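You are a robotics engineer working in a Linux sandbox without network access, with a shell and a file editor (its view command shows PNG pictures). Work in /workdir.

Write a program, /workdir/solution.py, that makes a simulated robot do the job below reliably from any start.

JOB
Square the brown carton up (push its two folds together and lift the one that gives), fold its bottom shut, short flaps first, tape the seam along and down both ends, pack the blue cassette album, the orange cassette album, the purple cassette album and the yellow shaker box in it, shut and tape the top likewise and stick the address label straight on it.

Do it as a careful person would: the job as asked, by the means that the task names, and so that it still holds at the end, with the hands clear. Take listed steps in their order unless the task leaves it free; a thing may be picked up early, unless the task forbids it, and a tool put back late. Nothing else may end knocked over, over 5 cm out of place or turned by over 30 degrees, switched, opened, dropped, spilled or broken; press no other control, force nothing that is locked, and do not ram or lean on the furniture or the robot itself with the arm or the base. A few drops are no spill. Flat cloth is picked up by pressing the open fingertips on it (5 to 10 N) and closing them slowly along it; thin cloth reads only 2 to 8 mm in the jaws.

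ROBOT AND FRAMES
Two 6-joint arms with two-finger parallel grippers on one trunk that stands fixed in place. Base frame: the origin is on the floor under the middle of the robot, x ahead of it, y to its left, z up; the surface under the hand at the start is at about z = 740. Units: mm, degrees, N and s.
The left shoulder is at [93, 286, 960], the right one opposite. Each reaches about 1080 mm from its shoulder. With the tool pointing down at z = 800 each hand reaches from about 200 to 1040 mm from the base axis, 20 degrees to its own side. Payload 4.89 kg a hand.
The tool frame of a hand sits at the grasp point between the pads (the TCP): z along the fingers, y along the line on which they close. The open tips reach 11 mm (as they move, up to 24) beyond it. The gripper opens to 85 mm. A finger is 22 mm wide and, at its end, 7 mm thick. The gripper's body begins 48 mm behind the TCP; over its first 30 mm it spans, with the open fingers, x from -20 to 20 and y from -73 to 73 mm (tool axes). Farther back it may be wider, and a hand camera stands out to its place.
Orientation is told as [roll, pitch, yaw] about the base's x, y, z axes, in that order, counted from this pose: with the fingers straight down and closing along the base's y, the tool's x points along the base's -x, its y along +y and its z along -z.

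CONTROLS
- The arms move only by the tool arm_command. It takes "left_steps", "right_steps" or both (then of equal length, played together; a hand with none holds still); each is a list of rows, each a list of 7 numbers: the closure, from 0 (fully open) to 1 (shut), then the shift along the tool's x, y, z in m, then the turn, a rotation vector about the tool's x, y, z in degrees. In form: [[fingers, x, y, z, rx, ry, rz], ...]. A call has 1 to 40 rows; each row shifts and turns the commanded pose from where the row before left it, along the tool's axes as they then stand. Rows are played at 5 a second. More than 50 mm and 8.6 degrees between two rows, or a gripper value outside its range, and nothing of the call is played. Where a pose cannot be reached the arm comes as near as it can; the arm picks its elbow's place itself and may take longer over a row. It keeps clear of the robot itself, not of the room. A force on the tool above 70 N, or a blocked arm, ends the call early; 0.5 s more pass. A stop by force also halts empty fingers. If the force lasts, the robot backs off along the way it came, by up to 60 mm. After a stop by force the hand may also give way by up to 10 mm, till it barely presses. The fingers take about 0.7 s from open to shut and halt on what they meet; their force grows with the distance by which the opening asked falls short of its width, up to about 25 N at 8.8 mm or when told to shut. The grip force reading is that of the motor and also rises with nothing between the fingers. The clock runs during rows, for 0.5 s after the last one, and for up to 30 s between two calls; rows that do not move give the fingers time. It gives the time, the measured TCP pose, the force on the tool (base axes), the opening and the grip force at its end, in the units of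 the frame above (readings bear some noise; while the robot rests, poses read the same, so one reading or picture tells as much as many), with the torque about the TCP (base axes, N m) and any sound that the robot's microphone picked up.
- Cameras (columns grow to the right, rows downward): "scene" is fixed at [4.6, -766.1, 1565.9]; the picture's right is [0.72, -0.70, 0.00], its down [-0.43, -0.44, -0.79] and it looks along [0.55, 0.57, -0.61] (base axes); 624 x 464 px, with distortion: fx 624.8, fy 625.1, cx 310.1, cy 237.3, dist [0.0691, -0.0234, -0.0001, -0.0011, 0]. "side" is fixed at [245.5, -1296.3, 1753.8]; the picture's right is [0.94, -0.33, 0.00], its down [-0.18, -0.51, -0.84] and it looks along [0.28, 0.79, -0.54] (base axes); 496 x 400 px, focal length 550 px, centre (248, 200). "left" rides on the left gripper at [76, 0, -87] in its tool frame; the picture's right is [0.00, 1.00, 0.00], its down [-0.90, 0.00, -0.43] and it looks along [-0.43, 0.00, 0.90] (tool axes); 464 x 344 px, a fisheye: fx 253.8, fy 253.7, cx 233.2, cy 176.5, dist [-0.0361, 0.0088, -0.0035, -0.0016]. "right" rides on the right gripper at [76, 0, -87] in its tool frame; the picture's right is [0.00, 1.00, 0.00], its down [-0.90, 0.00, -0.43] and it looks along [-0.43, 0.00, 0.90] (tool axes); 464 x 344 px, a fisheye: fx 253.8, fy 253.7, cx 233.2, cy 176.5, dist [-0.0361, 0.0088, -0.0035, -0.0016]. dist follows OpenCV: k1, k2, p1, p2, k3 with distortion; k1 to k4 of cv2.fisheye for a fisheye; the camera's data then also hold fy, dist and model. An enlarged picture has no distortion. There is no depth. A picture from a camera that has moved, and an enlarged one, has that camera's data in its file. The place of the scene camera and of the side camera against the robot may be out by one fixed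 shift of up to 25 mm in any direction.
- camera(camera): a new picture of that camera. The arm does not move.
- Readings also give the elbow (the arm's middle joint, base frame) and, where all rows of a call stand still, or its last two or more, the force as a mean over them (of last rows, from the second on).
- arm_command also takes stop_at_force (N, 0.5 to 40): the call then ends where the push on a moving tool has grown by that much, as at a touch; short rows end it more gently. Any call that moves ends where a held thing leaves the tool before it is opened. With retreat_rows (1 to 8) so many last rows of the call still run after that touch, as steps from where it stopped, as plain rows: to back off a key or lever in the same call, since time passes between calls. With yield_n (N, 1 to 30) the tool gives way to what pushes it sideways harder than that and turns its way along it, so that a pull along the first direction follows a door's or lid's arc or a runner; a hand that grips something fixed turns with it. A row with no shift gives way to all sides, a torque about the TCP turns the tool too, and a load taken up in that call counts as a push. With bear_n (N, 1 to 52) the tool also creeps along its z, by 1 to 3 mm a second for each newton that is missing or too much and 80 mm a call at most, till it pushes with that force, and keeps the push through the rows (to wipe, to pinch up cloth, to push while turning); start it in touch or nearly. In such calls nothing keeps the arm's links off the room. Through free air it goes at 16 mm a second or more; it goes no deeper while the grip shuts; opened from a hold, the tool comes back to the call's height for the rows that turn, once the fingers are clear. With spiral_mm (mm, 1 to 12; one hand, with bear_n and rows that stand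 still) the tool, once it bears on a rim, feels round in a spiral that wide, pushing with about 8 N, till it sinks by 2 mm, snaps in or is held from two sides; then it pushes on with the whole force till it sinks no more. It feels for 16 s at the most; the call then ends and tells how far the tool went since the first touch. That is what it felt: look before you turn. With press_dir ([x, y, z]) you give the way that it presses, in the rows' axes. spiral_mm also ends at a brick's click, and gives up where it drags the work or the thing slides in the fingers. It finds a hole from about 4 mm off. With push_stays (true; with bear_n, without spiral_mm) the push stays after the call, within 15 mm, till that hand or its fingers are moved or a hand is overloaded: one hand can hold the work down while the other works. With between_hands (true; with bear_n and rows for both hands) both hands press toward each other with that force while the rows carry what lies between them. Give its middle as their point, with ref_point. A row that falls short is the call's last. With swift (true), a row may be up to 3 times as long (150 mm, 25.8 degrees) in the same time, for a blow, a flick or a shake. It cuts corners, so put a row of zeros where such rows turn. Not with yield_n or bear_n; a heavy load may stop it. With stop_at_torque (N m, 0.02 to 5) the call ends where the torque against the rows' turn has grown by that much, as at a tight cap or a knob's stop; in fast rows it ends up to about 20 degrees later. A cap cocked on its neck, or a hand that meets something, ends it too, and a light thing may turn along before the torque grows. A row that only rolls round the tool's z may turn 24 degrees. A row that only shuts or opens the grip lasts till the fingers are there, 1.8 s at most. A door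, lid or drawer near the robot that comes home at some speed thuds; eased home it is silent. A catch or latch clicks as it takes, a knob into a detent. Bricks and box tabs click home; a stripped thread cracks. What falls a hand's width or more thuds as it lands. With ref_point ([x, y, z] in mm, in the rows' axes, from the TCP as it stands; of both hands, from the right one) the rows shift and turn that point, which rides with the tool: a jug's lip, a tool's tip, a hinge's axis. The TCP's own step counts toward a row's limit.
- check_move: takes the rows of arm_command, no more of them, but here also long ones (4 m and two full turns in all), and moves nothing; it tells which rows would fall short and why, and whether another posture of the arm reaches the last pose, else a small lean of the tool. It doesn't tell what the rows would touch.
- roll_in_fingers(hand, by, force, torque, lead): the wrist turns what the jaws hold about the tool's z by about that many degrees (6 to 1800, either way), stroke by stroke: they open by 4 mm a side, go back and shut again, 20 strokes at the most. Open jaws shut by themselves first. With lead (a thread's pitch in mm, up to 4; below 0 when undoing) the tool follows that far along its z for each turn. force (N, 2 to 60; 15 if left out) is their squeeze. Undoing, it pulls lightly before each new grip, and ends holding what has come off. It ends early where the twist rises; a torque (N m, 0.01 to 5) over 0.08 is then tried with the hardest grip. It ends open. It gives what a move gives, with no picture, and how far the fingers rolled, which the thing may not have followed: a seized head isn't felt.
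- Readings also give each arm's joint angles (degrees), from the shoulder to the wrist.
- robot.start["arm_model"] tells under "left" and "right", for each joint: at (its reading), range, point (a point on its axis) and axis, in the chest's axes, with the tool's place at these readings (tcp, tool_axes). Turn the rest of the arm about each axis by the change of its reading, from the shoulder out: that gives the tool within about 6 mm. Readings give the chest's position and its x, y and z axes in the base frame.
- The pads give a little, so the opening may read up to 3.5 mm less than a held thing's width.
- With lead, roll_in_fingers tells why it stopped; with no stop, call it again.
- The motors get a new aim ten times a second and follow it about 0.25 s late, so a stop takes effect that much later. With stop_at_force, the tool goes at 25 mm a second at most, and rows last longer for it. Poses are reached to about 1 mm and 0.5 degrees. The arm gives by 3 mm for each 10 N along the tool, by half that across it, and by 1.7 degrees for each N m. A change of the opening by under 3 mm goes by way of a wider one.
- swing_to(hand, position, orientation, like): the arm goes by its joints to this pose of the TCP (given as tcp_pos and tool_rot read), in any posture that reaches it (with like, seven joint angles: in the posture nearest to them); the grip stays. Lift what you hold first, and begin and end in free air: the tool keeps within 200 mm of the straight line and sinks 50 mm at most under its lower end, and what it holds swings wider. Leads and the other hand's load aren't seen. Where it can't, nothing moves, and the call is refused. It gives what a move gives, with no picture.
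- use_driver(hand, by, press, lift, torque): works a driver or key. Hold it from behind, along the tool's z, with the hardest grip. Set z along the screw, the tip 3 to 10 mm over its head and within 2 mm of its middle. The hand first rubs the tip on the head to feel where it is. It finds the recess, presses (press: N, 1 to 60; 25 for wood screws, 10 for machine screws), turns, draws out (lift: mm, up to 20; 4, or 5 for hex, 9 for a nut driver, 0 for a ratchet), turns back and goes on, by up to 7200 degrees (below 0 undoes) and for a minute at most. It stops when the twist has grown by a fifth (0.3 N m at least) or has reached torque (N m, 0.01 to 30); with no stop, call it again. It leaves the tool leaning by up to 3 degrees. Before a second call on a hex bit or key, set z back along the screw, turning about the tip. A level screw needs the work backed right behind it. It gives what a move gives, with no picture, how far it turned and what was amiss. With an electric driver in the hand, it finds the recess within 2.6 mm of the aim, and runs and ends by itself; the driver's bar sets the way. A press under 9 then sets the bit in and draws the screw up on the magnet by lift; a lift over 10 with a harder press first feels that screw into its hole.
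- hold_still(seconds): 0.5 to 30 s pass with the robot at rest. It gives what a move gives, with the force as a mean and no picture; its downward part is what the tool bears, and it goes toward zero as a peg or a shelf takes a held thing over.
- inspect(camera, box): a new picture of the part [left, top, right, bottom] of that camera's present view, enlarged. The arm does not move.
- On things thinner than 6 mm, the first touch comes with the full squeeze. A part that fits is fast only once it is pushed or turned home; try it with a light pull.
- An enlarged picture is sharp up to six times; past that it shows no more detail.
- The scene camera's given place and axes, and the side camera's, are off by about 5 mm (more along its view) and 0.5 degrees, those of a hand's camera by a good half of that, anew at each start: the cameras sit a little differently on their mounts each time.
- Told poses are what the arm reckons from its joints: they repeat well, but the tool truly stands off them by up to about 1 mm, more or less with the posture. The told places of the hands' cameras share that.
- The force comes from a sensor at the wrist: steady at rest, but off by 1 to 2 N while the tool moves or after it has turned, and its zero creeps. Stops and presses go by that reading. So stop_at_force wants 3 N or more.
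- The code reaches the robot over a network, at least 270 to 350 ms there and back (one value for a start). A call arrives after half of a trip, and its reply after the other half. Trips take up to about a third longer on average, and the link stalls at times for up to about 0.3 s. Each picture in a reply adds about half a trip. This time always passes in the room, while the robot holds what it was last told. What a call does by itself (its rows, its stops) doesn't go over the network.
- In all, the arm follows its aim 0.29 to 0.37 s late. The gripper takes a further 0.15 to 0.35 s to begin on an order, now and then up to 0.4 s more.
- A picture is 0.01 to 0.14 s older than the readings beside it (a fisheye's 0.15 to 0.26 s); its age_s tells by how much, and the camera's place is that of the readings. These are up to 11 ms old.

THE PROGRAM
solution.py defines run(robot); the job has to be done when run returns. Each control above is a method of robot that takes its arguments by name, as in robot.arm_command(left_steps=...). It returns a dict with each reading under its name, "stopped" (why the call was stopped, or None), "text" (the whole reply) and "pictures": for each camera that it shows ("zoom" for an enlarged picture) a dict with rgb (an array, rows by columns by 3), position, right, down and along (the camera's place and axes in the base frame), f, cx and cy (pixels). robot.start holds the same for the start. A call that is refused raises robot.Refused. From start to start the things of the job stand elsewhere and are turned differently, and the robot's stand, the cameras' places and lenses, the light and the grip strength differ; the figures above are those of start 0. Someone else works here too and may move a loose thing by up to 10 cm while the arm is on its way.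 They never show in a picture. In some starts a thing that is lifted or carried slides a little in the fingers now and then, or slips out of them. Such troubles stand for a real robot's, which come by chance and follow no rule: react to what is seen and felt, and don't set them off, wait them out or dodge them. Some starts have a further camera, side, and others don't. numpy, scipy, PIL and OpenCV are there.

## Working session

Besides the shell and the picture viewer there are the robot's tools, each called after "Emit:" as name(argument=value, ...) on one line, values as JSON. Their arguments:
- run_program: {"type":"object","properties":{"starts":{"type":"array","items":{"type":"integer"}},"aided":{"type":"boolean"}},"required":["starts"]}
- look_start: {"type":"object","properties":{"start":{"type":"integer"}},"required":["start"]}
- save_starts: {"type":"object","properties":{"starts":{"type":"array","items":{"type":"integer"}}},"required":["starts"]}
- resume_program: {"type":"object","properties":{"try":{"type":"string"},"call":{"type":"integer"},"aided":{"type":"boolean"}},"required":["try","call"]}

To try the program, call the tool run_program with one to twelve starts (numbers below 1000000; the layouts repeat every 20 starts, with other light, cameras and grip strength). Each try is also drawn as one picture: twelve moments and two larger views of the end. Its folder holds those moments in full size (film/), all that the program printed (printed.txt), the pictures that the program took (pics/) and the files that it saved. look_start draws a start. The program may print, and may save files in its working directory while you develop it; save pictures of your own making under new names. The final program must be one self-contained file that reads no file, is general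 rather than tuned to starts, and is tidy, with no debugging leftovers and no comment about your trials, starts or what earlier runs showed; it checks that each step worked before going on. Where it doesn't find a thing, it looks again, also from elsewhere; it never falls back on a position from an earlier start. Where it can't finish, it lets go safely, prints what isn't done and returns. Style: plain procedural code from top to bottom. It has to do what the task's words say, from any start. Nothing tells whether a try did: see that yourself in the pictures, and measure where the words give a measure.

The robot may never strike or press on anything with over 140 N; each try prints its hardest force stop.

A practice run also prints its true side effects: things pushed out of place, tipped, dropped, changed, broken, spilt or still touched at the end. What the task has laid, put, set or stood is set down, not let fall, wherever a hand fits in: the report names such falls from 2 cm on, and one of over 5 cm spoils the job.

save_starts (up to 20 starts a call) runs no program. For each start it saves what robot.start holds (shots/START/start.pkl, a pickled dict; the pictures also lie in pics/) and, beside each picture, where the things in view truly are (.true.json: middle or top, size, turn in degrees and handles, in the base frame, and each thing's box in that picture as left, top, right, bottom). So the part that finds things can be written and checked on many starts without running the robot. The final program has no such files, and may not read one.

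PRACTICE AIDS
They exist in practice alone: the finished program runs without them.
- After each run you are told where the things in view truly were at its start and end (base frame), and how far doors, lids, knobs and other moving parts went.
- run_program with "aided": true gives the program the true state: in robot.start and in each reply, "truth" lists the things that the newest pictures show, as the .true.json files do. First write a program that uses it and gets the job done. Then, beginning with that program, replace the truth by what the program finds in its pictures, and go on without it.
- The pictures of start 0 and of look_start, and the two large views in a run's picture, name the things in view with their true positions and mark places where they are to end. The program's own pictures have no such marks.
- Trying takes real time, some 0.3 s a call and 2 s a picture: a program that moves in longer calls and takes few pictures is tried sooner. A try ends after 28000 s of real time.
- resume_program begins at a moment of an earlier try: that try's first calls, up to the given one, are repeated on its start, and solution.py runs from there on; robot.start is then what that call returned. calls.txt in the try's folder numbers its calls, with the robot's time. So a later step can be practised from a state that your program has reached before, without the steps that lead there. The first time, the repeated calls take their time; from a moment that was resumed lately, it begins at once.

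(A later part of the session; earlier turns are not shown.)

View /tmp/m.png

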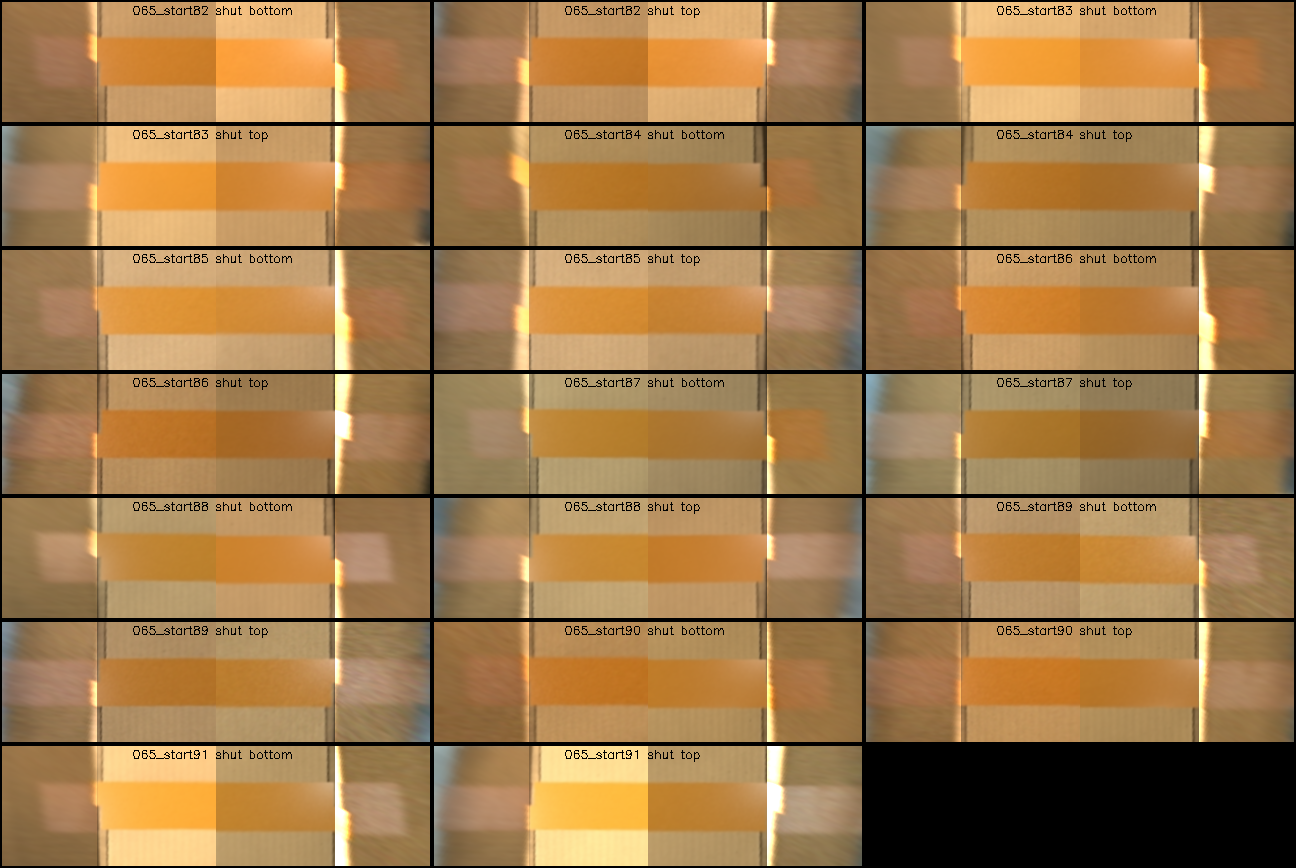

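Emit:
run_program(starts=[92,93,94,95,96,97,98,99,100,101])

```text
start 92: the program ran to its end; ended at 924 s after 363 calls; force stops 0; side effects: none; picture: runs/066_start92/film.png
truly, at the start (base frame, mm): brown carton middle [614.0, 19.0, 742.0], turned -99.0 degrees; blue cassette album middle [600.0, 306.0, 780.0], turned -89.0 degrees; brown carton inside top [573.0, 25.0, 821.0], turned -99.0 degrees; orange cassette album middle [674.0, 310.0, 780.0], turned -87.0 degrees; purple cassette album middle [748.0, 314.0, 780.0], turned -85.0 degrees; yellow shaker box middle [523.0, 292.0, 778.0], turned -83.0 degrees; address label middle [507.0, -328.0, 819.0], turned -92.0 degrees; brown carton back wall middle [589.0, -134.0, 751.0], turned to 178.0 degrees (shut 90.0, open 0.0); brown carton right wall middle [583.0, -172.0, 744.0], turned to 2.0 degrees (shut 90.0, open 0.0); brown carton back top flap middle [676.0, -148.0, 751.0], turned to 0.0 degrees (shut 90.0, open 0.0); brown carton back bottom flap middle [503.0, -120.0, 751.0], turned to 0.0 degrees (shut 90.0, open 0.0); brown carton right top flap middle [666.0, -185.0, 744.0], turned to -0.0 degrees (shut 90.0, open 0.0); brown carton right bottom flap middle [501.0, -158.0, 744.0], turned to -0.0 degrees (shut 90.0, open 0.0); label feeder middle [533.0, -328.0, 781.0], turned -92.0 degrees; brown carton front top flap middle [701.0, 4.0, 742.0], turned to 0.0 degrees (shut 90.0, open 0.0); brown carton front bottom flap middle [528.0, 33.0, 742.0], turned to 0.0 degrees (shut 90.0, open 0.0)
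truly, at the end (base frame, mm): brown carton middle [572.0, -70.0, 790.0], turned 153.0 degrees; blue cassette album middle [675.0, -46.0, 783.0], turned -117.0 degrees; brown carton inside top [608.0, 1.0, 748.0], turned 153.0 degrees; orange cassette album middle [523.0, 34.0, 783.0], turned -117.0 degrees; purple cassette album middle [584.0, 6.0, 781.0], turned -117.0 degrees; yellow shaker box middle [634.0, -9.0, 780.0], turned -27.0 degrees; address label middle [590.0, -32.0, 840.0], turned -117.0 degrees; label feeder middle [533.0, -328.0, 781.0], turned -92.0 degrees; red tape gun middle [576.0, -469.0, 773.0], turned -2.0 degrees; packing tray middle [590.0, -402.0, 744.0], turned -92.0 degrees; order tray middle [640.0, 308.0, 746.0], turned -87.0 degrees; brown carton right top flap middle [537.0, 39.0, 834.0], turned to 89.7 degrees (shut 90.0, open 0.0); brown carton front top flap middle [590.0, -35.0, 838.0], turned to 89.9 degrees (shut 90.0, open 0.0)
truly, parts that move: brown carton back wall turns from 90 (shut) to 0 (open) degrees: 178 at the start, 59 to 178 on the way, 92.5 at the end; brown carton right wall turns from 90 (shut) to 0 (open) degrees: 2 at the start, 2 to 121 on the way, 87.5 at the end; brown carton back top flap turns from 90 (shut) to 0 (open) degrees: 0 at the start, -3.3 to 90.3 on the way, 89.8 at the end; brown carton back bottom flap turns from 90 (shut) to 0 (open) degrees: 0 at the start, -1.5 to 90.1 on the way, 90 at the end; brown carton right top flap turns from 90 (shut) to 0 (open) degrees: -0 at the start, -2 to 91.7 on the way, 89.7 at the end; brown carton right bottom flap turns from 90 (shut) to 0 (open) degrees: -0 at the start, -0 to 90 on the way, 89.7 at the end; brown carton front top flap turns from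 90 (shut) to 0 (open) degrees: 0 at the start, 0 to 90.3 on the way, 89.9 at the end; brown carton front bottom flap turns from 90 (shut) to 0 (open) degrees: 0 at the start, -5.7 to 90.3 on the way, 90 at the end

start 93: the program ran to its end; ended at 898 s after 324 calls; force stops 0; side effects: none; picture: runs/066_start93/film.png
truly, at the start (base frame, mm): brown carton middle [515.0, 160.0, 742.0], turned -90.0 degrees; blue cassette album middle [474.0, 419.0, 780.0], turned -97.0 degrees; brown carton inside top [473.0, 160.0, 821.0], turned -90.0 degrees; orange cassette album middle [548.0, 412.0, 780.0], turned -95.0 degrees; purple cassette album middle [622.0, 406.0, 780.0], turned -93.0 degrees; yellow shaker box middle [396.0, 415.0, 778.0], turned -91.0 degrees; address label middle [432.0, -219.0, 819.0], turned -93.0 degrees; brown carton back top flap middle [603.0, 5.0, 751.0], turned to 0.0 degrees (shut 90.0, open 0.0); brown carton back wall middle [516.0, 5.0, 751.0], turned to 178.0 degrees (shut 90.0, open 0.0); brown carton right top flap middle [600.0, -32.0, 744.0], turned to -0.0 degrees (shut 90.0, open 0.0); order tray middle [514.0, 415.0, 746.0], turned -95.0 degrees; brown carton right wall middle [516.0, -33.0, 744.0], turned to 2.0 degrees (shut 90.0, open 0.0); brown carton back bottom flap middle [428.0, 5.0, 751.0], turned to 0.0 degrees (shut 90.0, open 0.0); brown carton right bottom flap middle [432.0, -33.0, 744.0], turned to -0.0 degrees (shut 90.0, open 0.0); carton leaflet middle [821.0, -9.0, 873.0], turned -88.0 degrees; brown carton front top flap middle [603.0, 160.0, 742.0], turned to 0.0 degrees (shut 90.0, open 0.0)
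truly, at the end (base frame, mm): brown carton middle [517.0, 0.0, 790.0], turned 152.0 degrees; blue cassette album middle [624.0, 21.0, 783.0], turned -118.0 degrees; brown carton inside top [555.0, 70.0, 748.0], turned 152.0 degrees; orange cassette album middle [474.0, 101.0, 783.0], turned -117.0 degrees; purple cassette album middle [531.0, 73.0, 781.0], turned -118.0 degrees; yellow shaker box middle [581.0, 57.0, 780.0], turned -28.0 degrees; address label middle [505.0, -320.0, 796.0], turned 11.0 degrees; red tape gun middle [495.0, -361.0, 773.0], turned -4.0 degrees; order tray middle [514.0, 415.0, 746.0], turned -95.0 degrees; packing tray middle [513.0, -295.0, 744.0], turned -93.0 degrees; label feeder middle [458.0, -219.0, 781.0], turned -93.0 degrees; brown carton right top flap middle [485.0, 110.0, 834.0], turned to 89.7 degrees (shut 90.0, open 0.0); brown carton back top flap middle [568.0, 108.0, 838.0], turned to 89.9 degrees (shut 90.0, open 0.0); brown carton back wall middle [587.0, 143.0, 790.0], turned to 92.3 degrees (shut 90.0, open 0.0); brown carton right wall middle [449.0, 127.0, 790.0], turned to 87.7 degrees (shut 90.0, open 0.0); purple patch plug middle [738.0, -479.0, 751.0], turned -90.0 degrees
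truly, parts that move: brown carton back top flap turns from 90 (shut) to 0 (open) degrees: 0 at the start, -3 to 90.3 on the way, 89.9 at the end; brown carton back wall turns from 90 (shut) to 0 (open) degrees: 178 at the start, 59.2 to 178 on the way, 92.3 at the end; brown carton right top flap turns from 90 (shut) to 0 (open) degrees: -0 at the start, -0 to 90.6 on the way, 89.7 at the end; brown carton right wall turns from 90 (shut) to 0 (open) degrees: 2 at the start, 2 to 120.8 on the way, 87.7 at the end; brown carton back bottom flap turns from 90 (shut) to 0 (open) degrees: 0 at the start, -0.3 to 90.2 on the way, 90 at the end; brown carton right bottom flap turns from 90 (shut) to 0 (open) degrees: -0 at the start, -0.2 to 90.1 on the way, 89.7 at the end; brown carton front top flap turns from 90 (shut) to 0 (open) degrees: 0 at the start, 0 to 90.3 on the way, 89.8 at the end; brown carton left top flap turns from 90 (shut) to 0 (open) degrees: 0 at the start, -1.7 to 90.1 on the way, 89.7 at the end
Stopped: stopped in row 20 (right hand): the arm was blocked (forearm on something outside); the commanded pose is now the measured one. Not done: stick the label on.

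start 94: the program ran to its end; ended at 924 s after 356 calls; force stops 0; side effects: none; picture: runs/066_start94/film.png
truly, at the start (base frame, mm): brown carton middle [691.0, 15.0, 742.0], turned -89.0 degrees; blue cassette album middle [710.0, 399.0, 780.0], turned 149.0 degrees; brown carton inside top [648.0, 14.0, 821.0], turned -89.0 degrees; orange cassette album middle [675.0, 334.0, 780.0], turned 151.0 degrees; purple cassette album middle [639.0, 269.0, 780.0], turned 153.0 degrees; yellow shaker box middle [739.0, 472.0, 778.0], turned 155.0 degrees; address label middle [614.0, -344.0, 819.0], turned -90.0 degrees; order tray middle [691.0, 364.0, 746.0], turned 151.0 degrees; brown carton back bottom flap middle [606.0, -142.0, 751.0], turned to 0.0 degrees (shut 90.0, open 0.0); brown carton right bottom flap middle [611.0, -179.0, 744.0], turned to -0.0 degrees (shut 90.0, open 0.0); brown carton back wall middle [694.0, -140.0, 751.0], turned to 178.0 degrees (shut 90.0, open 0.0); brown carton right wall middle [695.0, -178.0, 744.0], turned to 2.0 degrees (shut 90.0, open 0.0); label feeder middle [640.0, -344.0, 781.0], turned -90.0 degrees; brown carton back top flap middle [781.0, -138.0, 751.0], turned to 0.0 degrees (shut 90.0, open 0.0); brown carton right top flap middle [778.0, -176.0, 744.0], turned to -0.0 degrees (shut 90.0, open 0.0); brown carton front bottom flap middle [603.0, 13.0, 742.0], turned to 0.0 degrees (shut 90.0, open 0.0)
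truly, at the end (base frame, mm): brown carton middle [594.0, -69.0, 790.0], turned 152.0 degrees; brown carton inside top [631.0, 1.0, 748.0], turned 152.0 degrees; purple cassette album middle [604.0, 3.0, 781.0], turned 62.0 degrees; yellow shaker box middle [656.0, -11.0, 780.0], turned -118.0 degrees; address label middle [611.0, -33.0, 840.0], turned -118.0 degrees; label feeder middle [640.0, -344.0, 781.0], turned -90.0 degrees; red tape gun middle [689.0, -482.0, 773.0], turned 0.0 degrees; order tray middle [691.0, 364.0, 746.0], turned 151.0 degrees; packing tray middle [699.0, -416.0, 744.0], turned -90.0 degrees; brown carton right top flap middle [562.0, 38.0, 834.0], turned to 89.7 degrees (shut 90.0, open 0.0)
truly, parts that move: brown carton back bottom flap turns from 90 (shut) to 0 (open) degrees: 0 at the start, 0 to 90.3 on the way, 90 at the end; brown carton right bottom flap turns from 90 (shut) to 0 (open) degrees: -0 at the start, -0.5 to 90.4 on the way, 89.7 at the end; brown carton back wall turns from 90 (shut) to 0 (open) degrees: 178 at the start, 59.5 to 178 on the way, 90.1 at the end; brown carton right wall turns from 90 (shut) to 0 (open) degrees: 2 at the start, 2 to 120.5 on the way, 89.9 at the end; brown carton back top flap turns from 90 (shut) to 0 (open) degrees: 0 at the start, -1.7 to 90.4 on the way, 89.7 at the end; brown carton right top flap turns from 90 (shut) to 0 (open) degrees: -0 at the start, -0.6 to 91.6 on the way, 89.7 at the end; brown carton front bottom flap turns from 90 (shut) to 0 (open) degrees: 0 at the start, -6.9 to 90.3 on the way, 90 at the end; brown carton left top flap turns from 90 (shut) to 0 (open) degrees: 0 at the start, 0 to 91 on the way, 89.7 at the end

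start 95: the program ran to its end; ended at 917 s after 349 calls; force stops 0; side effects: none; picture: runs/066_start95/film.png
truly, at the start (base frame, mm): brown carton middle [610.0, 129.0, 742.0], turned -105.0 degrees; blue cassette album middle [581.0, 367.0, 780.0], turned -95.0 degrees; brown carton inside top [569.0, 141.0, 821.0], turned -105.0 degrees; orange cassette album middle [655.0, 364.0, 780.0], turned -93.0 degrees; purple cassette album middle [729.0, 360.0, 780.0], turned -91.0 degrees; yellow shaker box middle [503.0, 360.0, 778.0], turned -89.0 degrees; address label middle [508.0, -260.0, 819.0], turned -92.0 degrees; brown carton back wall middle [568.0, -20.0, 751.0], turned to 178.0 degrees (shut 90.0, open 0.0); brown carton right wall middle [558.0, -56.0, 744.0], turned to 2.0 degrees (shut 90.0, open 0.0); brown carton back bottom flap middle [484.0, 4.0, 751.0], turned to 0.0 degrees (shut 90.0, open 0.0); brown carton back top flap middle [653.0, -43.0, 751.0], turned to 0.0 degrees (shut 90.0, open 0.0); brown carton right bottom flap middle [478.0, -34.0, 744.0], turned to -0.0 degrees (shut 90.0, open 0.0); brown carton right top flap middle [639.0, -78.0, 744.0], turned to -0.0 degrees (shut 90.0, open 0.0); order tray middle [621.0, 365.0, 746.0], turned -93.0 degrees; label feeder middle [534.0, -261.0, 781.0], turned -92.0 degrees; brown carton front bottom flap middle [525.0, 153.0, 742.0], turned to 0.0 degrees (shut 90.0, open 0.0)
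truly, at the end (base frame, mm): brown carton middle [575.0, -32.0, 790.0], turned 152.0 degrees; blue cassette album middle [680.0, -10.0, 783.0], turned -118.0 degrees; brown carton inside top [612.0, 38.0, 748.0], turned 152.0 degrees; orange cassette album middle [530.0, 71.0, 783.0], turned -118.0 degrees; purple cassette album middle [589.0, 41.0, 781.0], turned -117.0 degrees; yellow shaker box middle [639.0, 25.0, 781.0], turned -27.0 degrees; address label middle [593.0, 4.0, 840.0], turned -118.0 degrees; red tape gun middle [573.0, -401.0, 773.0], turned -3.0 degrees; label feeder middle [534.0, -261.0, 781.0], turned -92.0 degrees; packing tray middle [590.0, -335.0, 744.0], turned -92.0 degrees; order tray middle [621.0, 365.0, 746.0], turned -93.0 degrees; brown carton right top flap middle [542.0, 77.0, 834.0], turned to 89.7 degrees (shut 90.0, open 0.0); brown carton back top flap middle [626.0, 76.0, 838.0], turned to 89.8 degrees (shut 90.0, open 0.0); brown carton right wall middle [507.0, 95.0, 790.0], turned to 87.8 degrees (shut 90.0, open 0.0); brown carton back wall middle [645.0, 111.0, 790.0], turned to 92.2 degrees (shut 90.0, open 0.0)
truly, parts that move: brown carton back wall turns from 90 (shut) to 0 (open) degrees: 178 at the start, 59.6 to 178 on the way, 92.2 at the end; brown carton right wall turns from 90 (shut) to 0 (open) degrees: 2 at the start, 2 to 120.4 on the way, 87.8 at the end; brown carton back bottom flap turns from 90 (shut) to 0 (open) degrees: 0 at the start, -1.2 to 90.1 on the way, 90 at the end; brown carton back top flap turns from 90 (shut) to 0 (open) degrees: 0 at the start, -1.7 to 90.3 on the way, 89.8 at the end; brown carton right bottom flap turns from 90 (shut) to 0 (open) degrees: -0 at the start,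 -2 to 90 on the way, 89.7 at the end; brown carton right top flap turns from 90 (shut) to 0 (open) degrees: -0 at the start, -0 to 91 on the way, 89.7 at the end; brown carton front bottom flap turns from 90 (shut) to 0 (open) degrees: 0 at the start, -6.8 to 90.3 on the way, 90 at the end; brown carton left wall turns from 90 (shut) to 0 (open) degrees: 2 at the start, 2 to 120.4 on the way, 87.8 at the end

start 96: the program ran to its end; ended at 1031 s after 388 calls; force stops 0; side effects: none; picture: runs/066_start96/film.png
truly, at the start (base frame, mm): brown carton middle [587.0, 152.0, 742.0], turned -77.0 degrees; blue cassette album middle [566.0, 552.0, 780.0], turned -162.0 degrees; brown carton inside top [546.0, 143.0, 821.0], turned -77.0 degrees; orange cassette album middle [591.0, 482.0, 780.0], turned -160.0 degrees; purple cassette album middle [616.0, 412.0, 780.0], turned -158.0 degrees; yellow shaker box middle [531.0, 622.0, 778.0], turned -156.0 degrees; address label middle [505.0, -219.0, 819.0], turned -88.0 degrees; order tray middle [580.0, 514.0, 746.0], turned -160.0 degrees; brown carton back bottom flap middle [535.0, -18.0, 751.0], turned to 0.0 degrees (shut 90.0, open 0.0); brown carton front bottom flap middle [501.0, 133.0, 742.0], turned to 0.0 degrees (shut 90.0, open 0.0); brown carton right bottom flap middle [547.0, -54.0, 744.0], turned to -0.0 degrees (shut 90.0, open 0.0); brown carton left bottom flap middle [497.0, 171.0, 748.0], turned to 0.0 degrees (shut 90.0, open 0.0); brown carton back wall middle [621.0, 1.0, 751.0], turned to 178.0 degrees (shut 90.0, open 0.0); brown carton right wall middle [629.0, -36.0, 744.0], turned to 2.0 degrees (shut 90.0, open 0.0); brown carton left wall middle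 [578.0, 189.0, 748.0], turned to 2.0 degrees (shut 90.0, open 0.0); label feeder middle [531.0, -218.0, 781.0], turned -88.0 degrees
truly, at the end (base frame, mm): brown carton middle [573.0, 11.0, 790.0], turned 152.0 degrees; blue cassette album middle [677.0, 35.0, 783.0], turned -118.0 degrees; brown carton inside top [610.0, 81.0, 748.0], turned 152.0 degrees; orange cassette album middle [527.0, 113.0, 783.0], turned -117.0 degrees; purple cassette album middle [584.0, 85.0, 781.0], turned -116.0 degrees; yellow shaker box middle [634.0, 70.0, 780.0], turned -26.0 degrees; address label middle [590.0, 50.0, 841.0], turned -118.0 degrees; red tape gun middle [575.0, -365.0, 774.0], turned 0.0 degrees; label feeder middle [531.0, -218.0, 781.0], turned -88.0 degrees; order tray middle [580.0, 514.0, 746.0], turned -160.0 degrees; packing tray middle [592.0, -288.0, 744.0], turned -88.0 degrees; brown carton right top flap middle [539.0, 120.0, 834.0], turned to 89.7 degrees (shut 90.0, open 0.0); brown carton back top flap middle [623.0, 120.0, 838.0], turned to 89.8 degrees (shut 90.0, open 0.0); brown carton right wall middle [504.0, 137.0, 790.0], turned to 87.5 degrees (shut 90.0, open 0.0); brown carton back wall middle [641.0, 155.0, 790.0], turned to 92.5 degrees (shut 90.0, open 0.0); brown carton front top flap middle [591.0, 46.0, 838.0], turned to 89.7 degrees (shut 90.0, open 0.0)
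truly, parts that move: brown carton back bottom flap turns from 90 (shut) to 0 (open) degrees: 0 at the start, -1.5 to 90.3 on the way, 90 at the end; brown carton front bottom flap turns from 90 (shut) to 0 (open) degrees: 0 at the start, -6.5 to 90.3 on the way, 90 at the end; brown carton right bottom flap turns from 90 (shut) to 0 (open) degrees: -0 at the start, -1.1 to 90 on the way, 89.7 at the end; brown carton left bottom flap turns from 90 (shut) to 0 (open) degrees: 0 at the start, -0.2 to 90.2 on the way, 89.7 at the end; brown carton back wall turns from 90 (shut) to 0 (open) degrees: 178 at the start, 59.9 to 178 on the way, 92.5 at the end; brown carton right wall turns from 90 (shut) to 0 (open) degrees: 2 at the start, 2 to 120.1 on the way, 87.5 at the end; brown carton left wall turns from 90 (shut) to 0 (open) degrees: 2 at the start, 2 to 120.1 on the way, 87.5 at the end; brown carton left top flap turns from 90 (shut) to 0 (open) degrees: 0 at the start, -0.9 to 90.9 on the way, 89.7 at the end

start 97: the program ran to its end; ended at 936 s after 357 calls; force stops 0; side effects: none; picture: runs/066_start97/film.png
truly, at the start (base frame, mm): brown carton middle [520.0, 178.0, 742.0], turned -90.0 degrees; blue cassette album middle [608.0, 402.0, 780.0], turned 89.0 degrees; brown carton inside top [477.0, 178.0, 821.0], turned -90.0 degrees; orange cassette album middle [534.0, 402.0, 780.0], turned 91.0 degrees; purple cassette album middle [460.0, 401.0, 780.0], turned 93.0 degrees; yellow shaker box middle [686.0, 413.0, 778.0], turned 95.0 degrees; address label middle [474.0, -188.0, 819.0], turned -90.0 degrees; brown carton back wall middle [520.0, 23.0, 751.0], turned to 178.0 degrees (shut 90.0, open 0.0); brown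 carton back top flap middle [607.0, 23.0, 751.0], turned to 0.0 degrees (shut 90.0, open 0.0); brown carton right wall middle [520.0, -15.0, 744.0], turned to 2.0 degrees (shut 90.0, open 0.0); brown carton right top flap middle [603.0, -15.0, 744.0], turned to -0.0 degrees (shut 90.0, open 0.0); label feeder middle [500.0, -188.0, 781.0], turned -90.0 degrees; brown carton right bottom flap middle [436.0, -15.0, 744.0], turned to -0.0 degrees (shut 90.0, open 0.0); brown carton back bottom flap middle [432.0, 23.0, 751.0], turned to 0.0 degrees (shut 90.0, open 0.0); brown carton front top flap middle [607.0, 178.0, 742.0], turned to 0.0 degrees (shut 90.0, open 0.0); packing tray middle [559.0, -260.0, 744.0], turned -90.0 degrees
truly, at the end (base frame, mm): brown carton middle [517.0, 1.0, 790.0], turned 152.0 degrees; blue cassette album middle [624.0, 22.0, 783.0], turned 62.0 degrees; brown carton inside top [554.0, 71.0, 748.0], turned 152.0 degrees; orange cassette album middle [473.0, 104.0, 783.0], turned 62.0 degrees; purple cassette album middle [529.0, 75.0, 781.0], turned 63.0 degrees; yellow shaker box middle [579.0, 59.0, 780.0], turned 153.0 degrees; address label middle [537.0, 40.0, 841.0], turned -118.0 degrees; red tape gun middle [551.0, -326.0, 773.0], turned -1.0 degrees; order tray middle [568.0, 402.0, 746.0], turned 91.0 degrees; packing tray middle [559.0, -260.0, 744.0], turned -90.0 degrees; label feeder middle [500.0, -188.0, 781.0], turned -90.0 degrees; brown carton right top flap middle [485.0, 108.0, 834.0], turned to 89.7 degrees (shut 90.0, open 0.0); brown carton back top flap middle [571.0, 107.0, 838.0], turned to 89.8 degrees (shut 90.0, open 0.0); brown carton back wall middle [590.0, 142.0, 790.0], turned to 90.7 degrees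 (shut 90.0, open 0.0); brown carton right wall middle [450.0, 127.0, 790.0], turned to 89.3 degrees (shut 90.0, open 0.0); purple patch plug middle [788.0, -429.0, 751.0], turned -90.0 degrees
truly, parts that move: brown carton back wall turns from 90 (shut) to 0 (open) degrees: 178 at the start, 58.9 to 178 on the way, 90.7 at the end; brown carton back top flap turns from 90 (shut) to 0 (open) degrees: 0 at the start, -2.8 to 90.3 on the way, 89.8 at the end; brown carton right wall turns from 90 (shut) to 0 (open) degrees: 2 at the start, 2 to 121.1 on the way, 89.3 at the end; brown carton right top flap turns from 90 (shut) to 0 (open) degrees: -0 at the start, -1.1 to 92.3 on the way, 89.7 at the end; brown carton right bottom flap turns from 90 (shut) to 0 (open) degrees: -0 at the start, -0.1 to 90 on the way, 89.7 at the end; brown carton back bottom flap turns from 90 (shut) to 0 (open) degrees: 0 at the start, 0 to 90.3 on the way, 90 at the end; brown carton front top flap turns from 90 (shut) to 0 (open) degrees: 0 at the start, 0 to 90.3 on the way, 89.8 at the end; brown carton left top flap turns from 90 (shut) to 0 (open) degrees: 0 at the start, -0.9 to 90.3 on the way, 89.7 at the end

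start 98: the program ran to its end; ended at 916 s after 349 calls; force stops 0; side effects: none; picture: runs/066_start98/film.png
truly, at the start (base frame, mm): brown carton middle [672.0, 102.0, 742.0], turned -84.0 degrees; blue cassette album middle [684.0, 343.0, 780.0], turned -98.0 degrees; brown carton inside top [630.0, 98.0, 821.0], turned -84.0 degrees; orange cassette album middle [758.0, 336.0, 780.0], turned -96.0 degrees; purple cassette album middle [831.0, 329.0, 780.0], turned -94.0 degrees; yellow shaker box middle [606.0, 341.0, 778.0], turned -92.0 degrees; address label middle [603.0, -275.0, 819.0], turned -88.0 degrees; brown carton back bottom flap middle [601.0, -61.0, 751.0], turned to 0.0 degrees (shut 90.0, open 0.0); brown carton back wall middle [688.0, -52.0, 751.0], turned to 178.0 degrees (shut 90.0, open 0.0); brown carton right wall middle [692.0, -90.0, 744.0], turned to 2.0 degrees (shut 90.0, open 0.0); brown carton front bottom flap middle [585.0, 93.0, 742.0], turned to 0.0 degrees (shut 90.0, open 0.0); label feeder middle [629.0, -274.0, 781.0], turned -88.0 degrees; brown carton left bottom flap middle [585.0, 131.0, 748.0], turned to 0.0 degrees (shut 90.0, open 0.0); brown carton back top flap middle [775.0, -43.0, 751.0], turned to 0.0 degrees (shut 90.0, open 0.0); brown carton right top flap middle [775.0, -81.0, 744.0], turned to -0.0 degrees (shut 90.0, open 0.0); order tray middle [724.0, 339.0, 746.0], turned -96.0 degrees
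truly, at the end (base frame, mm): brown carton middle [595.0, -39.0, 790.0], turned 152.0 degrees; blue cassette album middle [701.0, -17.0, 783.0], turned -118.0 degrees; brown carton inside top [632.0, 31.0, 748.0], turned 152.0 degrees; orange cassette album middle [552.0, 61.0, 783.0], turned -116.0 degrees; purple cassette album middle [608.0, 33.0, 781.0], turned -117.0 degrees; yellow shaker box middle [659.0, 19.0, 780.0], turned -27.0 degrees; address label middle [615.0, -2.0, 840.0], turned -118.0 degrees; label feeder middle [630.0, -274.0, 781.0], turned -88.0 degrees; red tape gun middle [684.0, -411.0, 773.0], turned 1.0 degrees; packing tray middle [690.0, -344.0, 744.0], turned -88.0 degrees; order tray middle [724.0, 339.0, 746.0], turned -96.0 degrees; brown carton right top flap middle [563.0, 68.0, 834.0], turned to 89.7 degrees (shut 90.0, open 0.0); brown carton right wall middle [528.0, 86.0, 790.0], turned to 88.8 degrees (shut 90.0, open 0.0); brown carton back top flap middle [648.0, 68.0, 838.0], turned to 89.8 degrees (shut 90.0, open 0.0); brown carton back wall middle [667.0, 103.0, 790.0], turned to 91.2 degrees (shut 90.0, open 0.0)
truly, parts that move: brown carton back bottom flap turns from 90 (shut) to 0 (open) degrees: 0 at the start, -0.1 to 90.2 on the way, 90 at the end; brown carton back wall turns from 90 (shut) to 0 (open) degrees: 178 at the start, 59.6 to 178 on the way, 91.2 at the end; brown carton right wall turns from 90 (shut) to 0 (open) degrees: 2 at the start, 2 to 120.4 on the way, 88.8 at the end; brown carton front bottom flap turns from 90 (shut) to 0 (open) degrees: 0 at the start, -6.7 to 90.3 on the way, 90 at the end; brown carton left bottom flap turns from 90 (shut) to 0 (open) degrees: 0 at the start,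 -1.5 to 90 on the way, 89.7 at the end; brown carton back top flap turns from 90 (shut) to 0 (open) degrees: 0 at the start, -1.7 to 90.3 on the way, 89.8 at the end; brown carton right top flap turns from 90 (shut) to 0 (open) degrees: -0 at the start, -0 to 90.6 on the way, 89.7 at the end; brown carton left wall turns from 90 (shut) to 0 (open) degrees: 2 at the start, 2 to 120.4 on the way, 88.8 at the end

start 99: the program ran to its end; ended at 953 s after 356 calls; force stops 0; side effects: none; picture: runs/066_start99/film.png
truly, at the start (base frame, mm): brown carton middle [467.0, 188.0, 742.0], turned -71.0 degrees; blue cassette album middle [486.0, 550.0, 780.0], turned -169.0 degrees; brown carton inside top [427.0, 175.0, 821.0], turned -71.0 degrees; orange cassette album middle [504.0, 478.0, 780.0], turned -167.0 degrees; purple cassette album middle [521.0, 406.0, 780.0], turned -165.0 degrees; yellow shaker box middle [459.0, 624.0, 778.0], turned -163.0 degrees; address label middle [415.0, -183.0, 819.0], turned -90.0 degrees; brown carton back wall middle [518.0, 42.0, 751.0], turned to 178.0 degrees (shut 90.0, open 0.0); brown carton back bottom flap middle [435.0, 13.0, 751.0], turned to 0.0 degrees (shut 90.0, open 0.0); brown carton front bottom flap middle [384.0, 160.0, 742.0], turned to 0.0 degrees (shut 90.0, open 0.0); brown carton back top flap middle [601.0, 71.0, 751.0], turned to 0.0 degrees (shut 90.0, open 0.0); brown carton left wall middle [455.0, 224.0, 748.0], turned to 2.0 degrees (shut 90.0, open 0.0); brown carton left bottom flap middle [376.0, 196.0, 748.0], turned to 0.0 degrees (shut 90.0, open 0.0); brown carton front top flap middle [550.0, 217.0, 742.0], turned to 0.0 degrees (shut 90.0, open 0.0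); brown carton left top flap middle [534.0, 252.0, 748.0], turned to 0.0 degrees (shut 90.0, open 0.0); label feeder middle [441.0, -183.0, 781.0], turned -90.0 degrees
truly, at the end (base frame, mm): brown carton middle [513.0, 1.0, 790.0], turned 152.0 degrees; blue cassette album middle [621.0, 20.0, 783.0], turned -119.0 degrees; brown carton inside top [550.0, 71.0, 748.0], turned 152.0 degrees; orange cassette album middle [473.0, 101.0, 783.0], turned -118.0 degrees; purple cassette album middle [528.0, 72.0, 781.0], turned -118.0 degrees; yellow shaker box middle [579.0, 57.0, 780.0], turned -28.0 degrees; address label middle [534.0, 36.0, 840.0], turned -121.0 degrees; red tape gun middle [486.0, -320.0, 773.0], turned -1.0 degrees; order tray middle [496.0, 511.0, 746.0], turned -167.0 degrees; packing tray middle [499.0, -255.0, 744.0], turned -90.0 degrees; label feeder middle [441.0, -183.0, 781.0], turned -90.0 degrees; brown carton back top flap middle [570.0, 106.0, 838.0], turned to 89.7 degrees (shut 90.0, open 0.0); brown carton right top flap middle [482.0, 107.0, 834.0], turned to 89.7 degrees (shut 90.0, open 0.0); brown carton back wall middle [588.0, 141.0, 790.0], turned to 89.8 degrees (shut 90.0, open 0.0); purple patch plug middle [738.0, -429.0, 751.0], turned -90.0 degrees; purple patch plug middle [738.0, -470.0, 751.0], turned -90.0 degrees
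truly, parts that move: brown carton back wall turns from 90 (shut) to 0 (open) degrees: 178 at the start, 59 to 178 on the way, 89.8 at the end; brown carton back bottom flap turns from 90 (shut) to 0 (open) degrees: 0 at the start, 0 to 90.3 on the way, 90 at the end; brown carton front bottom flap turns from 90 (shut) to 0 (open) degrees: 0 at the start, -7 to 90.3 on the way, 90 at the end; brown carton back top flap turns from 90 (shut) to 0 (open) degrees: 0 at the start, -1.6 to 90.3 on the way, 89.7 at the end; brown carton left wall turns from 90 (shut) to 0 (open) degrees: 2 at the start, 2 to 121 on the way, 90.2 at the end; brown carton left bottom flap turns from 90 (shut) to 0 (open) degrees: 0 at the start, -0.7 to 90 on the way, 89.7 at the end; brown carton front top flap turns from 90 (shut) to 0 (open) degrees: 0 at the start, -1.6 to 90.3 on the way, 89.8 at the end; brown carton left top flap turns from 90 (shut) to 0 (open) degrees: 0 at the start, -1 to 90.6 on the way, 89.7 at the end

start 100: the program ran to its end; ended at 945 s after 352 calls; force stops 0; side effects: none; picture: runs/066_start100/film.png
truly, at the start (base frame, mm): brown carton middle [713.0, 32.0, 742.0], turned -109.0 degrees; blue cassette album middle [702.0, 277.0, 780.0], turned -88.0 degrees; brown carton inside top [673.0, 45.0, 821.0], turned -109.0 degrees; orange cassette album middle [776.0, 283.0, 780.0], turned -86.0 degrees; purple cassette album middle [850.0, 289.0, 780.0], turned -84.0 degrees; yellow shaker box middle [625.0, 261.0, 778.0], turned -82.0 degrees; address label middle [624.0, -338.0, 819.0], turned -90.0 degrees; brown carton back wall middle [663.0, -115.0, 751.0], turned to 178.0 degrees (shut 90.0, open 0.0); brown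 carton right wall middle [651.0, -151.0, 744.0], turned to 2.0 degrees (shut 90.0, open 0.0); brown carton back bottom flap middle [580.0, -87.0, 751.0], turned to 0.0 degrees (shut 90.0, open 0.0); brown carton right bottom flap middle [571.0, -124.0, 744.0], turned to -0.0 degrees (shut 90.0, open 0.0); brown carton back top flap middle [746.0, -143.0, 751.0], turned to 0.0 degrees (shut 90.0, open 0.0); brown carton right top flap middle [730.0, -178.0, 744.0], turned to -0.0 degrees (shut 90.0, open 0.0); label feeder middle [650.0, -338.0, 781.0], turned -90.0 degrees; order tray middle [742.0, 280.0, 746.0], turned -86.0 degrees; brown carton front bottom flap middle [630.0, 60.0, 742.0], turned to 0.0 degrees (shut 90.0, open 0.0)
truly, at the end (base frame, mm): brown carton middle [595.0, -70.0, 790.0], turned 152.0 degrees; blue cassette album middle [702.0, -50.0, 783.0], turned -118.0 degrees; brown carton inside top [633.0, 0.0, 748.0], turned 152.0 degrees; orange cassette album middle [550.0, 32.0, 783.0], turned -118.0 degrees; purple cassette album middle [608.0, 5.0, 781.0], turned -118.0 degrees; yellow shaker box middle [658.0, -13.0, 780.0], turned -28.0 degrees; address label middle [614.0, -35.0, 840.0], turned -119.0 degrees; label feeder middle [650.0, -338.0, 781.0], turned -90.0 degrees; red tape gun middle [694.0, -475.0, 773.0], turned -1.0 degrees; packing tray middle [709.0, -410.0, 744.0], turned -90.0 degrees; order tray middle [742.0, 280.0, 746.0], turned -86.0 degrees; brown carton right top flap middle [564.0, 37.0, 834.0], turned to 89.7 degrees (shut 90.0, open 0.0)
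truly, parts that move: brown carton back wall turns from 90 (shut) to 0 (open) degrees: 178 at the start, 59.6 to 178 on the way, 90.5 at the end; brown carton right wall turns from 90 (shut) to 0 (open) degrees: 2 at the start, 2 to 120.4 on the way, 89.5 at the end; brown carton back bottom flap turns from 90 (shut) to 0 (open) degrees: 0 at the start, -0.7 to 90 on the way, 90 at the end; brown carton right bottom flap turns from 90 (shut) to 0 (open) degrees: -0 at the start, -0.4 to 90 on the way, 89.7 at the end; brown carton back top flap turns from 90 (shut) to 0 (open) degrees: 0 at the start, -2.3 to 90.1 on the way, 89.8 at the end; brown carton right top flap turns from 90 (shut) to 0 (open) degrees: -0 at the start, -1.4 to 90.7 on the way, 89.7 at the end; brown carton front bottom flap turns from 90 (shut) to 0 (open) degrees: 0 at the start, -7.4 to 90.3 on the way, 90 at the end; brown carton left bottom flap turns from 90 (shut) to 0 (open) degrees: 0 at the start, -0.3 to 90 on the way, 89.7 at the end

start 101: the program ran to its end; ended at 971 s after 364 calls; force stops 0; side effects: none; picture: runs/066_start101/film.png
truly, at the start (base frame, mm): brown carton middle [501.0, -4.0, 742.0], turned -105.0 degrees; blue cassette album middle [499.0, 251.0, 780.0], turned -78.0 degrees; brown carton inside top [460.0, 7.0, 821.0], turned -105.0 degrees; orange cassette album middle [571.0, 269.0, 780.0], turned -76.0 degrees; purple cassette album middle [642.0, 287.0, 780.0], turned -74.0 degrees; yellow shaker box middle [426.0, 222.0, 778.0], turned -72.0 degrees; address label middle [420.0, -386.0, 819.0], turned -93.0 degrees; order tray middle [538.0, 261.0, 746.0], turned -76.0 degrees; brown carton back top flap middle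 [544.0, -177.0, 751.0], turned to 0.0 degrees (shut 90.0, open 0.0); red patch plug middle [738.0, 429.0, 751.0], turned -90.0 degrees; brown carton back wall middle [460.0, -153.0, 751.0], turned to 178.0 degrees (shut 90.0, open 0.0); brown carton right top flap middle [531.0, -212.0, 744.0], turned to -0.0 degrees (shut 90.0, open 0.0); brown carton right wall middle [450.0, -190.0, 744.0], turned to 2.0 degrees (shut 90.0, open 0.0); red patch plug middle [738.0, 469.0, 751.0], turned -90.0 degrees; brown carton front top flap middle [585.0, -27.0, 742.0], turned to 0.0 degrees (shut 90.0, open 0.0); brown carton back bottom flap middle [375.0, -130.0, 751.0], turned to 0.0 degrees (shut 90.0, open 0.0)
truly, at the end (base frame, mm): brown carton middle [519.0, -70.0, 790.0], turned 152.0 degrees; blue cassette album middle [623.0, -46.0, 783.0], turned -118.0 degrees; brown carton inside top [556.0, 1.0, 748.0], turned 152.0 degrees; orange cassette album middle [472.0, 32.0, 783.0], turned -117.0 degrees; purple cassette album middle [530.0, 5.0, 781.0], turned -116.0 degrees; yellow shaker box middle [581.0, -9.0, 780.0], turned -26.0 degrees; address label middle [538.0, -33.0, 840.0], turned -118.0 degrees; label feeder middle [448.0, -387.0, 781.0], turned -93.0 degrees; red tape gun middle [484.0, -525.0, 773.0], turned -4.0 degrees; packing tray middle [502.0, -462.0, 744.0], turned -93.0 degrees; order tray middle [538.0, 261.0, 746.0], turned -76.0 degrees; red patch plug middle [738.0, 429.0, 751.0], turned -90.0 degrees; red patch plug middle [738.0, 469.0, 751.0], turned -90.0 degrees; green patch plug middle [738.0, 511.0, 751.0], turned -90.0 degrees; green patch plug middle [738.0, 551.0, 751.0], turned -90.0 degrees; brown carton back top flap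 middle [569.0, 39.0, 838.0], turned to 89.8 degrees (shut 90.0, open 0.0)
truly, parts that move: brown carton back top flap turns from 90 (shut) to 0 (open) degrees: 0 at the start, -2.1 to 90.3 on the way, 89.8 at the end; brown carton back wall turns from 90 (shut) to 0 (open) degrees: 178 at the start, 59.3 to 178 on the way, 92.5 at the end; brown carton right top flap turns from 90 (shut) to 0 (open) degrees: -0 at the start, -0.9 to 91.7 on the way, 89.7 at the end; brown carton right wall turns from 90 (shut) to 0 (open) degrees: 2 at the start, 2 to 120.7 on the way, 87.5 at the end; brown carton front top flap turns from 90 (shut) to 0 (open) degrees: 0 at the start, -0.1 to 90.3 on the way, 90 at the end; brown carton back bottom flap turns from 90 (shut) to 0 (open) degrees: 0 at the start, -0.4 to 90.1 on the way, 90 at the end; brown carton left wall turns from 90 (shut) to 0 (open) degrees: 2 at the start, 2 to 120.7 on the way, 87.5 at the end; brown carton left bottom flap turns from 90 (shut) to 0 (open) degrees: 0 at the start, -1.3 to 90.1 on the way, 89.7 at the end
```

```bash
cd /workdir; cp solution.py dev/final_066.py; tail -24 runs/066_start93/calls.txt | paste - - -; ls runs/066_start93/pics | grep png | tail -6; ls runs/066_start93/film; ls dev
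```

```text
301 826.0 s arm_command	302 827.4 s hold_still	303 827.8 s camera
304 833.9 s arm_command	305 834.3 s camera	306 837.4 s arm_command
307 842.6 s arm_command	308 843.9 s hold_still	309 844.3 s camera
310 850.4 s arm_command	311 854.1 s arm_command	312 856.7 s arm_command
313 858.5 s arm_command	314 861.6 s arm_command	315 864.4 s arm_command
316 869.0 s arm_command	317 870.4 s hold_still	318 870.8 s camera
319 875.8 s arm_command	320 882.2 s arm_command	321 888.4 s arm_command
322 889.7 s arm_command	323 891.6 s arm_command	324 898.0 s arm_command
343_right.png
347_left.png
351_right.png
353_right.png
358_right.png
367_left.png
00_0s.png
01_21s.png
02_71s.png
03_98s.png
04_146s.png
05_190s.png
06_280s.png
07_355s.png
08_510s.png
09_638s.png
10_834s.png
11_898s.png
contrast.py
ed.py
ends.py
fake.py
final_066.py
flaplib.py
fliplib.py
grasps.py
grid.py
gunlib.py
hues.py
jitter.py
keep.py
kin.py
lamp.py
lay.py
lib0.py
margins.py
moved.py
off.py
packed.py
packed2.py
packlib.py
roomy.py
shifts.py
shutfit.py
slides.sh
src
src_052
src_058
src_064
stage1.txt
stage2.txt
stage3.txt
strips.py
sum.sh
trace.txt
wrap.py
```

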